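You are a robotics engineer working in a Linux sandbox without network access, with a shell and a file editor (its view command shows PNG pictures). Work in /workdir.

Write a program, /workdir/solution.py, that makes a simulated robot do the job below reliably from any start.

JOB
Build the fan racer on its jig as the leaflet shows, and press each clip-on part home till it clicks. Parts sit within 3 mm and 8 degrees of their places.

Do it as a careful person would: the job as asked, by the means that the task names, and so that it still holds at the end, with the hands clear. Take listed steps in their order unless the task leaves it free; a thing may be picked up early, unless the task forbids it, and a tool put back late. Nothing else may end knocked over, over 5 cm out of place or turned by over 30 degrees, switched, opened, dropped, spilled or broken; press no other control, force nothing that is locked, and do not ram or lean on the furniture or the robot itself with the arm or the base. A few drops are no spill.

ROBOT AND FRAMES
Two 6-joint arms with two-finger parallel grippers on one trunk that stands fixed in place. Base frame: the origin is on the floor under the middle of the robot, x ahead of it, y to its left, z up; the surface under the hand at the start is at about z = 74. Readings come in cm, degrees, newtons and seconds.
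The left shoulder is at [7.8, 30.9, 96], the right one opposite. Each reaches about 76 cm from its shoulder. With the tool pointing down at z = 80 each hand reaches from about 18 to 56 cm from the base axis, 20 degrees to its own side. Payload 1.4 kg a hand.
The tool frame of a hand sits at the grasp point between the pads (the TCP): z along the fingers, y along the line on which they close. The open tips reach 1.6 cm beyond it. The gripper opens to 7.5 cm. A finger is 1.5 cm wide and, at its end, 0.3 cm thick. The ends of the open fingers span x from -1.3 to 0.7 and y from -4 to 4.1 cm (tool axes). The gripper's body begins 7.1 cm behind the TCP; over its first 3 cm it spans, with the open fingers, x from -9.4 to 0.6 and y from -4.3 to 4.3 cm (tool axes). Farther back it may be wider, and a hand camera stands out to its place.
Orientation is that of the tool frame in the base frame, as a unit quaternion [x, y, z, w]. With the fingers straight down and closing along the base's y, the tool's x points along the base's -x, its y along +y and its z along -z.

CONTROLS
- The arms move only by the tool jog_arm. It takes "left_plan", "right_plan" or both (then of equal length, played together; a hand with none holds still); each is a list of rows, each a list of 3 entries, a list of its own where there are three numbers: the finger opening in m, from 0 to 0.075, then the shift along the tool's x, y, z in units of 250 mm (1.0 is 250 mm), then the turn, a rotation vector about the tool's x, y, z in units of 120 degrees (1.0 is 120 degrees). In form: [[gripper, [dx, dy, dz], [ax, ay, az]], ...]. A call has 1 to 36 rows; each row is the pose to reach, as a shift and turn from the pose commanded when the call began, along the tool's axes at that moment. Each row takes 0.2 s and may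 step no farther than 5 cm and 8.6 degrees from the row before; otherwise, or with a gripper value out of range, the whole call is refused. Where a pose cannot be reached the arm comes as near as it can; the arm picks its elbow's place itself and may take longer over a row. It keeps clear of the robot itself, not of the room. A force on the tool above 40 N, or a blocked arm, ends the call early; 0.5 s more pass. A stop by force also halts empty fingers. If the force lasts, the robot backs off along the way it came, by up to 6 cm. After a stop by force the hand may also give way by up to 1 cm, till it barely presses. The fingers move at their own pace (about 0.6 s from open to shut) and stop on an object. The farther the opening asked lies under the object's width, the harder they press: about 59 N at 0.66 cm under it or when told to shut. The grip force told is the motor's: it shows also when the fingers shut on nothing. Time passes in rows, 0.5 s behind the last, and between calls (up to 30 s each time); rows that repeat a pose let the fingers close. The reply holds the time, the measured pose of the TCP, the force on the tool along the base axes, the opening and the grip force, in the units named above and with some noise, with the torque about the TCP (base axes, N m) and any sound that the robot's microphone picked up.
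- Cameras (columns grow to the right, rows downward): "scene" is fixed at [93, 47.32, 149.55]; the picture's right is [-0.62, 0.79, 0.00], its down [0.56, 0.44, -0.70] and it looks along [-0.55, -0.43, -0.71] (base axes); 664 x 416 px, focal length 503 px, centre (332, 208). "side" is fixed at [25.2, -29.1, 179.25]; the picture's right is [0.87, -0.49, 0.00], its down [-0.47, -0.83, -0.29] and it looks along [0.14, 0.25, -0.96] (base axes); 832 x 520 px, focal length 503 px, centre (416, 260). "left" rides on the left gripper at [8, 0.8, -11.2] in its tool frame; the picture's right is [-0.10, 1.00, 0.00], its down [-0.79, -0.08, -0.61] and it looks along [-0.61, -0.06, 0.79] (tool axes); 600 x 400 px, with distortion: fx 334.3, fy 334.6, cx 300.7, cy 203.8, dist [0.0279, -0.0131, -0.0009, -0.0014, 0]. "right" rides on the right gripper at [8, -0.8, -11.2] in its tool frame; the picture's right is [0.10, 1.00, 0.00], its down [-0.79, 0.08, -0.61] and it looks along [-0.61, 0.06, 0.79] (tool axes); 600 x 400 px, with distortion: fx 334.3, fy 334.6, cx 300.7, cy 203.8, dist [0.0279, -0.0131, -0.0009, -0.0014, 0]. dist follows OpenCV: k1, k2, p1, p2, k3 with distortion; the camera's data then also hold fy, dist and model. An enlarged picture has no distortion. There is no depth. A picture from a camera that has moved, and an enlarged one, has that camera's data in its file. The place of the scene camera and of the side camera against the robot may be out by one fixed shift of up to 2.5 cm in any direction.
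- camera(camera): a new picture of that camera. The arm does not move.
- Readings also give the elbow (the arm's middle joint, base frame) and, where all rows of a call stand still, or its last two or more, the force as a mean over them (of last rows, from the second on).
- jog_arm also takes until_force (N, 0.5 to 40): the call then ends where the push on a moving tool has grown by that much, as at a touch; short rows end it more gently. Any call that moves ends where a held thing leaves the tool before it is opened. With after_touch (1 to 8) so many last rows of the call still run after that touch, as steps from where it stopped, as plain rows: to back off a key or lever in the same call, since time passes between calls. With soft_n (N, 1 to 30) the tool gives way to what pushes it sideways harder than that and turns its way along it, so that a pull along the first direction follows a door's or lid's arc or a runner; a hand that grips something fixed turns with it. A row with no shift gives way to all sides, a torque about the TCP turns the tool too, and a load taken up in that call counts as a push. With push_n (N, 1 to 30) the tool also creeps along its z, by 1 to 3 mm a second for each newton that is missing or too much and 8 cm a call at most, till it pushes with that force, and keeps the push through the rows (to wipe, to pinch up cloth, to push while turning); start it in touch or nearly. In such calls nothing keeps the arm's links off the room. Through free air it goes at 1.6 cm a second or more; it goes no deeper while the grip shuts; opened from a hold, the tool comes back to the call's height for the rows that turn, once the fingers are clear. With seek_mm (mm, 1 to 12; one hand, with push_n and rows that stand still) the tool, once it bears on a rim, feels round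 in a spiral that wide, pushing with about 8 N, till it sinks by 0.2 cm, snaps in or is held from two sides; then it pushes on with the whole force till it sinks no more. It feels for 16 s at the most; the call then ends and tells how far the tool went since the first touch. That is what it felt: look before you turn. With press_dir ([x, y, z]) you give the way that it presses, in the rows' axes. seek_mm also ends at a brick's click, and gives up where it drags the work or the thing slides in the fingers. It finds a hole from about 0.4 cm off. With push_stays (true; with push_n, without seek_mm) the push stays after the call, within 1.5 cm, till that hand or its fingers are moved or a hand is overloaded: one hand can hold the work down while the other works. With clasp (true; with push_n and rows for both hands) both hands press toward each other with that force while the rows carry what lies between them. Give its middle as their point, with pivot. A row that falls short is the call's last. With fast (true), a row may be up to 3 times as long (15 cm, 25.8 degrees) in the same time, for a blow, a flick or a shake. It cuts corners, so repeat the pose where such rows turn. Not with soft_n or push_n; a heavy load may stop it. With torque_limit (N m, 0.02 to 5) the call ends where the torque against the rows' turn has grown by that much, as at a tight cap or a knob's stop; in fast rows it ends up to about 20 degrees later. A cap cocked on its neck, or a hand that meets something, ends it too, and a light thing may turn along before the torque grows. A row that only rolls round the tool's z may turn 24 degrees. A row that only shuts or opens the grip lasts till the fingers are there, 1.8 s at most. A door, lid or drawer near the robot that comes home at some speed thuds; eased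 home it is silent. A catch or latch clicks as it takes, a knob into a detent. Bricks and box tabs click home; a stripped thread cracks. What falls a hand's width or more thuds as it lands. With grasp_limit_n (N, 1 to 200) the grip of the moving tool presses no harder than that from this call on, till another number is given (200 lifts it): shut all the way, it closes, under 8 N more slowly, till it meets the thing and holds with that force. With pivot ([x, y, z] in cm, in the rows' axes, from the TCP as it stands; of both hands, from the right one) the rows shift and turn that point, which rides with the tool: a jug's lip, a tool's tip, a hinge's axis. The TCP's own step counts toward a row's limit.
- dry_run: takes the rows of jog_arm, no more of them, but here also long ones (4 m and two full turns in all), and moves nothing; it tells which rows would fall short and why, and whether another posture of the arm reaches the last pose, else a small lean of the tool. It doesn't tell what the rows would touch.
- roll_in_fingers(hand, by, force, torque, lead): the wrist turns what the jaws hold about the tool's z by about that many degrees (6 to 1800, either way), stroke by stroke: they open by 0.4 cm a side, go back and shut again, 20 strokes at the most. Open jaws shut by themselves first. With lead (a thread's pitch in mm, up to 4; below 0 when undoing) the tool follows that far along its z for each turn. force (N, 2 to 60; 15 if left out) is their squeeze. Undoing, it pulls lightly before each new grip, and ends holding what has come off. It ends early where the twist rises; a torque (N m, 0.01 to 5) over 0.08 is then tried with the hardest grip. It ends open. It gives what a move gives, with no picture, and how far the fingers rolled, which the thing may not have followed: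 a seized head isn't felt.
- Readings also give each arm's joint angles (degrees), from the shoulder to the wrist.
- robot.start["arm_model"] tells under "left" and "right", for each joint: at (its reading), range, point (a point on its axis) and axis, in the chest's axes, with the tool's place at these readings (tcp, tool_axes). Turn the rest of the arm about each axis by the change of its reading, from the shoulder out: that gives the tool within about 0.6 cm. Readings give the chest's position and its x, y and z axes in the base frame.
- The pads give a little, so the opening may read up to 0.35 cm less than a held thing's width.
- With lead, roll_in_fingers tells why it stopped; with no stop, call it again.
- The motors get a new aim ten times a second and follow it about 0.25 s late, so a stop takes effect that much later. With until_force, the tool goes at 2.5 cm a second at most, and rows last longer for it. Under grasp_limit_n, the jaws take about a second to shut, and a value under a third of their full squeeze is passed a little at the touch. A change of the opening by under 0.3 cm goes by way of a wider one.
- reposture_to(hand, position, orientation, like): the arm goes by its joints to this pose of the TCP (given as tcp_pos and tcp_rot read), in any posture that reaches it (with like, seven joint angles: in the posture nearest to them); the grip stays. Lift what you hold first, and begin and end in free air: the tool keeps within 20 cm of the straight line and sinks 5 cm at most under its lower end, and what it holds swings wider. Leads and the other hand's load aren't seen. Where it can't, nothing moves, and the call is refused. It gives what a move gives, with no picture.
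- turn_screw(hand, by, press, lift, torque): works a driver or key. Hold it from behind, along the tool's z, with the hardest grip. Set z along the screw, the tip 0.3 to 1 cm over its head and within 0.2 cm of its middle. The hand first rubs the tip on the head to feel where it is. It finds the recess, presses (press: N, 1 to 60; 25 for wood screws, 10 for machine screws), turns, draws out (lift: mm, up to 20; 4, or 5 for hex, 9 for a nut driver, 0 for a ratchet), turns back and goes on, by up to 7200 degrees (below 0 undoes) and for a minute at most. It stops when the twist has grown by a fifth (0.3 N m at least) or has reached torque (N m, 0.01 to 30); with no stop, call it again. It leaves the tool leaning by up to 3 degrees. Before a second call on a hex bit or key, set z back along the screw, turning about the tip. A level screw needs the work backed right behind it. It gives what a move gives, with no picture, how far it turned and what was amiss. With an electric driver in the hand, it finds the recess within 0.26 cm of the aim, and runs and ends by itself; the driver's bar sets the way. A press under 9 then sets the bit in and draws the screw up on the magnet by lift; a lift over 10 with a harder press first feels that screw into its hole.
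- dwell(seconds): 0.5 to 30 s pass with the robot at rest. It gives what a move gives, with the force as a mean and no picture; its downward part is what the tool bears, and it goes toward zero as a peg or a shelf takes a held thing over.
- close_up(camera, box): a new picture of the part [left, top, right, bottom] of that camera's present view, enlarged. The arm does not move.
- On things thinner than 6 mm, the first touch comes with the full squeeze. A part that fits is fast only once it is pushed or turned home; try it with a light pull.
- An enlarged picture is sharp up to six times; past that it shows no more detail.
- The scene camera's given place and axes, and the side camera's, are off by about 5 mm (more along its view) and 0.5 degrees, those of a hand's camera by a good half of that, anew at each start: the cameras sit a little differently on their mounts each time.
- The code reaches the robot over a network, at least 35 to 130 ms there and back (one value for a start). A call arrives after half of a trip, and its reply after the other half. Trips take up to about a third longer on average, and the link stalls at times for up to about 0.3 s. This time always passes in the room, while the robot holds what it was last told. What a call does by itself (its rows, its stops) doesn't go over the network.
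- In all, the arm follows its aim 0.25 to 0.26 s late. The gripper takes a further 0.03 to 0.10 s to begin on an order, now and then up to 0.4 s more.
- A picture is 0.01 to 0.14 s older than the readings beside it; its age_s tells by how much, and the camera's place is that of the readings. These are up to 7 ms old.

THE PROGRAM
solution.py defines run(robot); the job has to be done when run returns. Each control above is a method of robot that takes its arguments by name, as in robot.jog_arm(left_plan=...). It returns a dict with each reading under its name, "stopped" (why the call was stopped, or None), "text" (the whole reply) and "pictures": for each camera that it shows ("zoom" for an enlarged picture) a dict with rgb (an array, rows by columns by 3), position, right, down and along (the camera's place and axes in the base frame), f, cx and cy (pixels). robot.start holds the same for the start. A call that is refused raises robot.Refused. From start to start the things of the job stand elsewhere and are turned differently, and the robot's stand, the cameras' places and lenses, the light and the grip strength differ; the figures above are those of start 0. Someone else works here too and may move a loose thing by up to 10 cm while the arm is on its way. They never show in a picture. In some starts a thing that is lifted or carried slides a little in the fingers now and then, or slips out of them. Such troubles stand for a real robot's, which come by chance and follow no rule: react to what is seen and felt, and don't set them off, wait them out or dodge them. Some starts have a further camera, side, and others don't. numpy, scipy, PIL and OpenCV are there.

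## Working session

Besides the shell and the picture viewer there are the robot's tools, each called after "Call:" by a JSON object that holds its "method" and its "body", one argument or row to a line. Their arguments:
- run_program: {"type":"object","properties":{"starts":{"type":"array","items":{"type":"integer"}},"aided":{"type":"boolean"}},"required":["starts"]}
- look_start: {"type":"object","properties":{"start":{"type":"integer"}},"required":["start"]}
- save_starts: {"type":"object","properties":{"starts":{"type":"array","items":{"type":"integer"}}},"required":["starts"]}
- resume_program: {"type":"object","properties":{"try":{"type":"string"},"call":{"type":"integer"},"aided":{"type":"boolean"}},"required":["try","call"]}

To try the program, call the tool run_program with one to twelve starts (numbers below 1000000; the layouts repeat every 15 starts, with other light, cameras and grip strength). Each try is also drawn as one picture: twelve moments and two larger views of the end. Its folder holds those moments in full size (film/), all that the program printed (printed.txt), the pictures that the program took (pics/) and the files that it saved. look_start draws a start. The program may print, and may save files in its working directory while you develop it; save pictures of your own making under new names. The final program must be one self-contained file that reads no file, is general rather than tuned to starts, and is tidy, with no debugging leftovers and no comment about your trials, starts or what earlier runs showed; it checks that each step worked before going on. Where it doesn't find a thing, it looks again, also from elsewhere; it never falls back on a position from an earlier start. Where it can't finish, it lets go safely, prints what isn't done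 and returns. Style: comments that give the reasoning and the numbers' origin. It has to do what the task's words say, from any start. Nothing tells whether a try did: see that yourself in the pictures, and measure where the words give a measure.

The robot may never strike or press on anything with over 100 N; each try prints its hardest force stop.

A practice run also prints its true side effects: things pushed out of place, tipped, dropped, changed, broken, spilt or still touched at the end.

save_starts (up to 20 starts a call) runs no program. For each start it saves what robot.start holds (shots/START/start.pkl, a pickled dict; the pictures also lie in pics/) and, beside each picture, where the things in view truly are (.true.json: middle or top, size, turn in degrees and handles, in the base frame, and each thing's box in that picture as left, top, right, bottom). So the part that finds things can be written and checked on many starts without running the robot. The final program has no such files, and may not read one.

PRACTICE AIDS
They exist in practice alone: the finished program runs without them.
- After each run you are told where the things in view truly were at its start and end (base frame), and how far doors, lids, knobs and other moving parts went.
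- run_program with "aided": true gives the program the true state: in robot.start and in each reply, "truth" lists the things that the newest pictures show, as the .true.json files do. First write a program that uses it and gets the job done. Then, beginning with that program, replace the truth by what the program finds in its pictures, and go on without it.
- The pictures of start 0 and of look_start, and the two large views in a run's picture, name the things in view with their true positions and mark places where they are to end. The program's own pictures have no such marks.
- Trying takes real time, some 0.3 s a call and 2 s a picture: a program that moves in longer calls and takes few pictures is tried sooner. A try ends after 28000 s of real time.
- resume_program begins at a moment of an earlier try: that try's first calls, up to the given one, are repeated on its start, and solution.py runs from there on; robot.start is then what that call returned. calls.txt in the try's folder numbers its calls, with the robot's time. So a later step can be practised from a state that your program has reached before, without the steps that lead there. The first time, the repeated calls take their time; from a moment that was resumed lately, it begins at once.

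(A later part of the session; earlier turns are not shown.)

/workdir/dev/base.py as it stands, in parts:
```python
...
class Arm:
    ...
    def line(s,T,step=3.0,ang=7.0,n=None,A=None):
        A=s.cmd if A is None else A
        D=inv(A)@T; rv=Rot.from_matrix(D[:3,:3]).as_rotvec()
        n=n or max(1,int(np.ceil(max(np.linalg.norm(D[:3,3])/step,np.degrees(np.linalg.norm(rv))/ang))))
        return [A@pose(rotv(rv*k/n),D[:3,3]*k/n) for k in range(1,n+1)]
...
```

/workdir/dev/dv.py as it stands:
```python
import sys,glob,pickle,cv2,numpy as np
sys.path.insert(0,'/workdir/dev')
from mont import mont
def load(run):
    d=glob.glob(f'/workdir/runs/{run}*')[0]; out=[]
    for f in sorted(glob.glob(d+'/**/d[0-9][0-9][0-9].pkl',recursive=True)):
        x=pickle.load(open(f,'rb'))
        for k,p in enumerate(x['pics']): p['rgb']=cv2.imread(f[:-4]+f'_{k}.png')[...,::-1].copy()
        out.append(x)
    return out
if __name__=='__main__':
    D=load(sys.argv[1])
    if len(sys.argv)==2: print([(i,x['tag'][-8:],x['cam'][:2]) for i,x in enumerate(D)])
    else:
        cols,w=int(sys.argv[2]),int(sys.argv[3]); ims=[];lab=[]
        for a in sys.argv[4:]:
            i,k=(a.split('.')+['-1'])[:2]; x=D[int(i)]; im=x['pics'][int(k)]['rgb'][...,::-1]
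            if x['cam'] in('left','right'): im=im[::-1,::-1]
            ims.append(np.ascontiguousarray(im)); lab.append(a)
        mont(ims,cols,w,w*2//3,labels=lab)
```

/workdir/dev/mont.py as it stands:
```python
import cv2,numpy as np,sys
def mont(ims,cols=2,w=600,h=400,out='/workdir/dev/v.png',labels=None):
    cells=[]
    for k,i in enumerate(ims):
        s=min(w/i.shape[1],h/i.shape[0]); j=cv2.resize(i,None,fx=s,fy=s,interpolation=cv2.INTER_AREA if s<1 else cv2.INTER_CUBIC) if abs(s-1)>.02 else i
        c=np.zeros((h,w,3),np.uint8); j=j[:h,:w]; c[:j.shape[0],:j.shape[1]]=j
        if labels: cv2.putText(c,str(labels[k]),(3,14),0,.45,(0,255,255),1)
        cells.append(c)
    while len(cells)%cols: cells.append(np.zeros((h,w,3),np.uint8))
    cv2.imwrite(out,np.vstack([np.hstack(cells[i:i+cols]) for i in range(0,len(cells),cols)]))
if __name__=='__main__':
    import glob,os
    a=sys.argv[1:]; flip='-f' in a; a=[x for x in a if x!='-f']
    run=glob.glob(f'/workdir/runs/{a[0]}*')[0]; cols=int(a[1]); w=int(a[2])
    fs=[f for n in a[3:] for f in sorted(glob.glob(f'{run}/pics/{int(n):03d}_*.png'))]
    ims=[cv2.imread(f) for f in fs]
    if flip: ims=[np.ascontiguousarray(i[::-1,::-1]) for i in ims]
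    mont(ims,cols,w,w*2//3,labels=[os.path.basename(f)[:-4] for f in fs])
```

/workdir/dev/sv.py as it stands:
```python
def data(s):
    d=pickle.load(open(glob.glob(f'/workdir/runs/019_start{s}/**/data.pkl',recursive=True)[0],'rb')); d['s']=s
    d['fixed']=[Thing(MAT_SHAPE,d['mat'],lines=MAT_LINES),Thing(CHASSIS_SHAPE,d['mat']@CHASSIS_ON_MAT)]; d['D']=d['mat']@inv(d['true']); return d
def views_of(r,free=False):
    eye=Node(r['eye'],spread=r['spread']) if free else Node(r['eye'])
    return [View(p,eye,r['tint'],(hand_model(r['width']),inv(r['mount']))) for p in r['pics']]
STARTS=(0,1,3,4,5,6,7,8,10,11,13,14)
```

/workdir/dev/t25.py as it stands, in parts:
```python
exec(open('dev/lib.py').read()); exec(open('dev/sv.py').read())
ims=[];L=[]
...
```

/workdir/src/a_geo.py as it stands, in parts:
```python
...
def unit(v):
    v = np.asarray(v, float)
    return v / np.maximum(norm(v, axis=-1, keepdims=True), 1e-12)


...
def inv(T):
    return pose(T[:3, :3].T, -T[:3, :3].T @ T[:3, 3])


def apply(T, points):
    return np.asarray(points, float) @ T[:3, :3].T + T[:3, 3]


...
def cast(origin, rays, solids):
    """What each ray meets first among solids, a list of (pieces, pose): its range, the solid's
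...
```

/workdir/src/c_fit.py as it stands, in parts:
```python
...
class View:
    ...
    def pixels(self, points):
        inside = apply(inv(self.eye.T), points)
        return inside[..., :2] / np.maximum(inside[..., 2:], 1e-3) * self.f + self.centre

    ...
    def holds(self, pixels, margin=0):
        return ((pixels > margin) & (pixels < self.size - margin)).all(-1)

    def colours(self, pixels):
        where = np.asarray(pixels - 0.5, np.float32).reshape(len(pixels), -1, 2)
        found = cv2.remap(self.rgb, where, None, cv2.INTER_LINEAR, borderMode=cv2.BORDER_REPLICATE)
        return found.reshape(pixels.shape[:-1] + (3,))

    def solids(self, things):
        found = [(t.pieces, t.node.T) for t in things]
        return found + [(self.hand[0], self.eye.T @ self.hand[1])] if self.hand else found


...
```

View /workdir/dev/v.png

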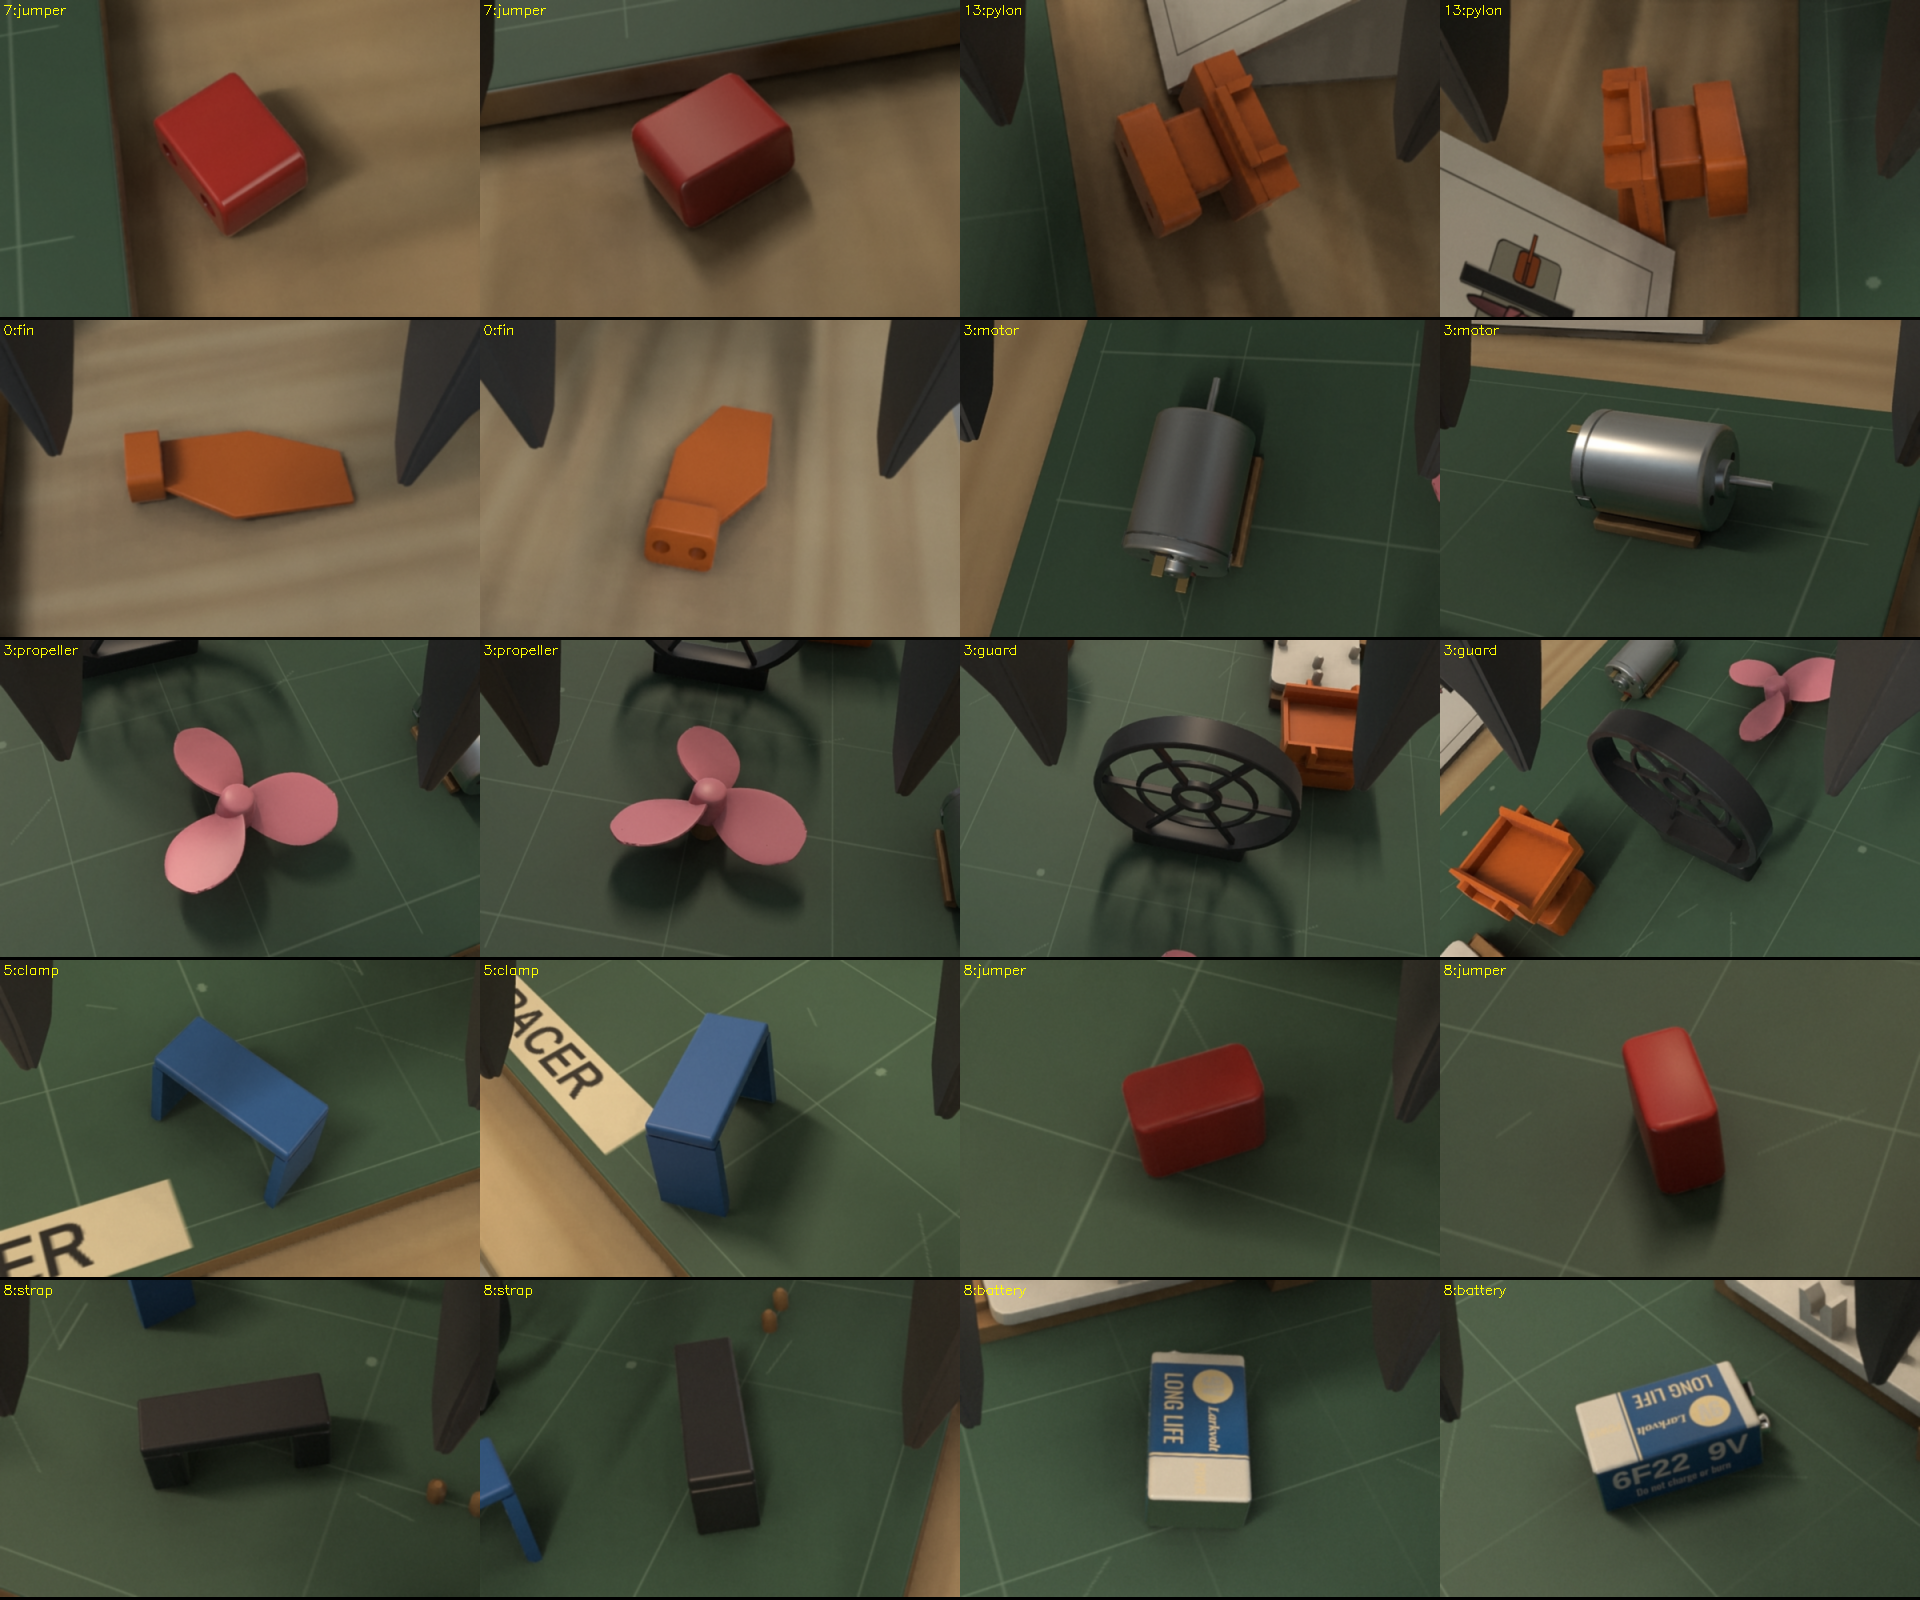

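```bash
cd /workdir; cat > dev/t26.py <<'E'
exec(open('dev/lib.py').read()); exec(open('dev/sv.py').read())
def mosaic(V,G):
    L=[]
    for v in V:
        px=v.pixels(G); ok=v.holds(px,3)&(apply(inv(v.eye.T),G)[...,2]>1)
        who=cast(v.eye.T[:3,3],unit(G-v.eye.T[:3,3]).reshape(-1,3),v.solids([]))[1].reshape(ok.shape)
        c=v.colours(px); c[~ok|(who>=0)]=np.nan; L.append(c)
    return np.nan_to_num(np.nanmedian(L,0))[...,::-1].astype(np.uint8)
import warnings; warnings.simplefilter('ignore')
ims=[]
for s in (13,0,5,6,8,11):
    d=data(s); V=[views_of(r)[0] for r in d['survey']]
    G=apply(d['mat'],np.stack(np.meshgrid(np.arange(34,14,-.1),np.arange(50,-50,-.1),[-1.2],indexing='ij'),-1)[:,:,0]); im=np.ascontiguousarray(mosaic(V,G))
    for y in range(-40,50,10): cv2.putText(im,str(y),(int((50-y)*10),195),0,.4,(0,255,255)); cv2.line(im,((50-y)*10,0),((50-y)*10,200),(255,255,0))
    for x in (20,25,30): cv2.line(im,(0,(34-x)*10),(1000,(34-x)*10),(255,255,0))
    ims.append(im)
d=data(3); V=[views_of(r)[0] for r in d['survey']+d['close']]
G=apply(d['mat'],np.stack(np.meshgrid(np.arange(-15,15,.03),np.arange(-23,-35,-.03),[.3],indexing='ij'),-1)[:,:,0]).swapaxes(0,1); im=np.ascontiguousarray(mosaic(V,G))[:400,:1000]
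cv2.imwrite('dev/v.png',np.hstack([np.vstack(ims[:4]),np.vstack(ims[4:]+[im])]))
E
python3 dev/t26.py
```

```text
(no output)
```

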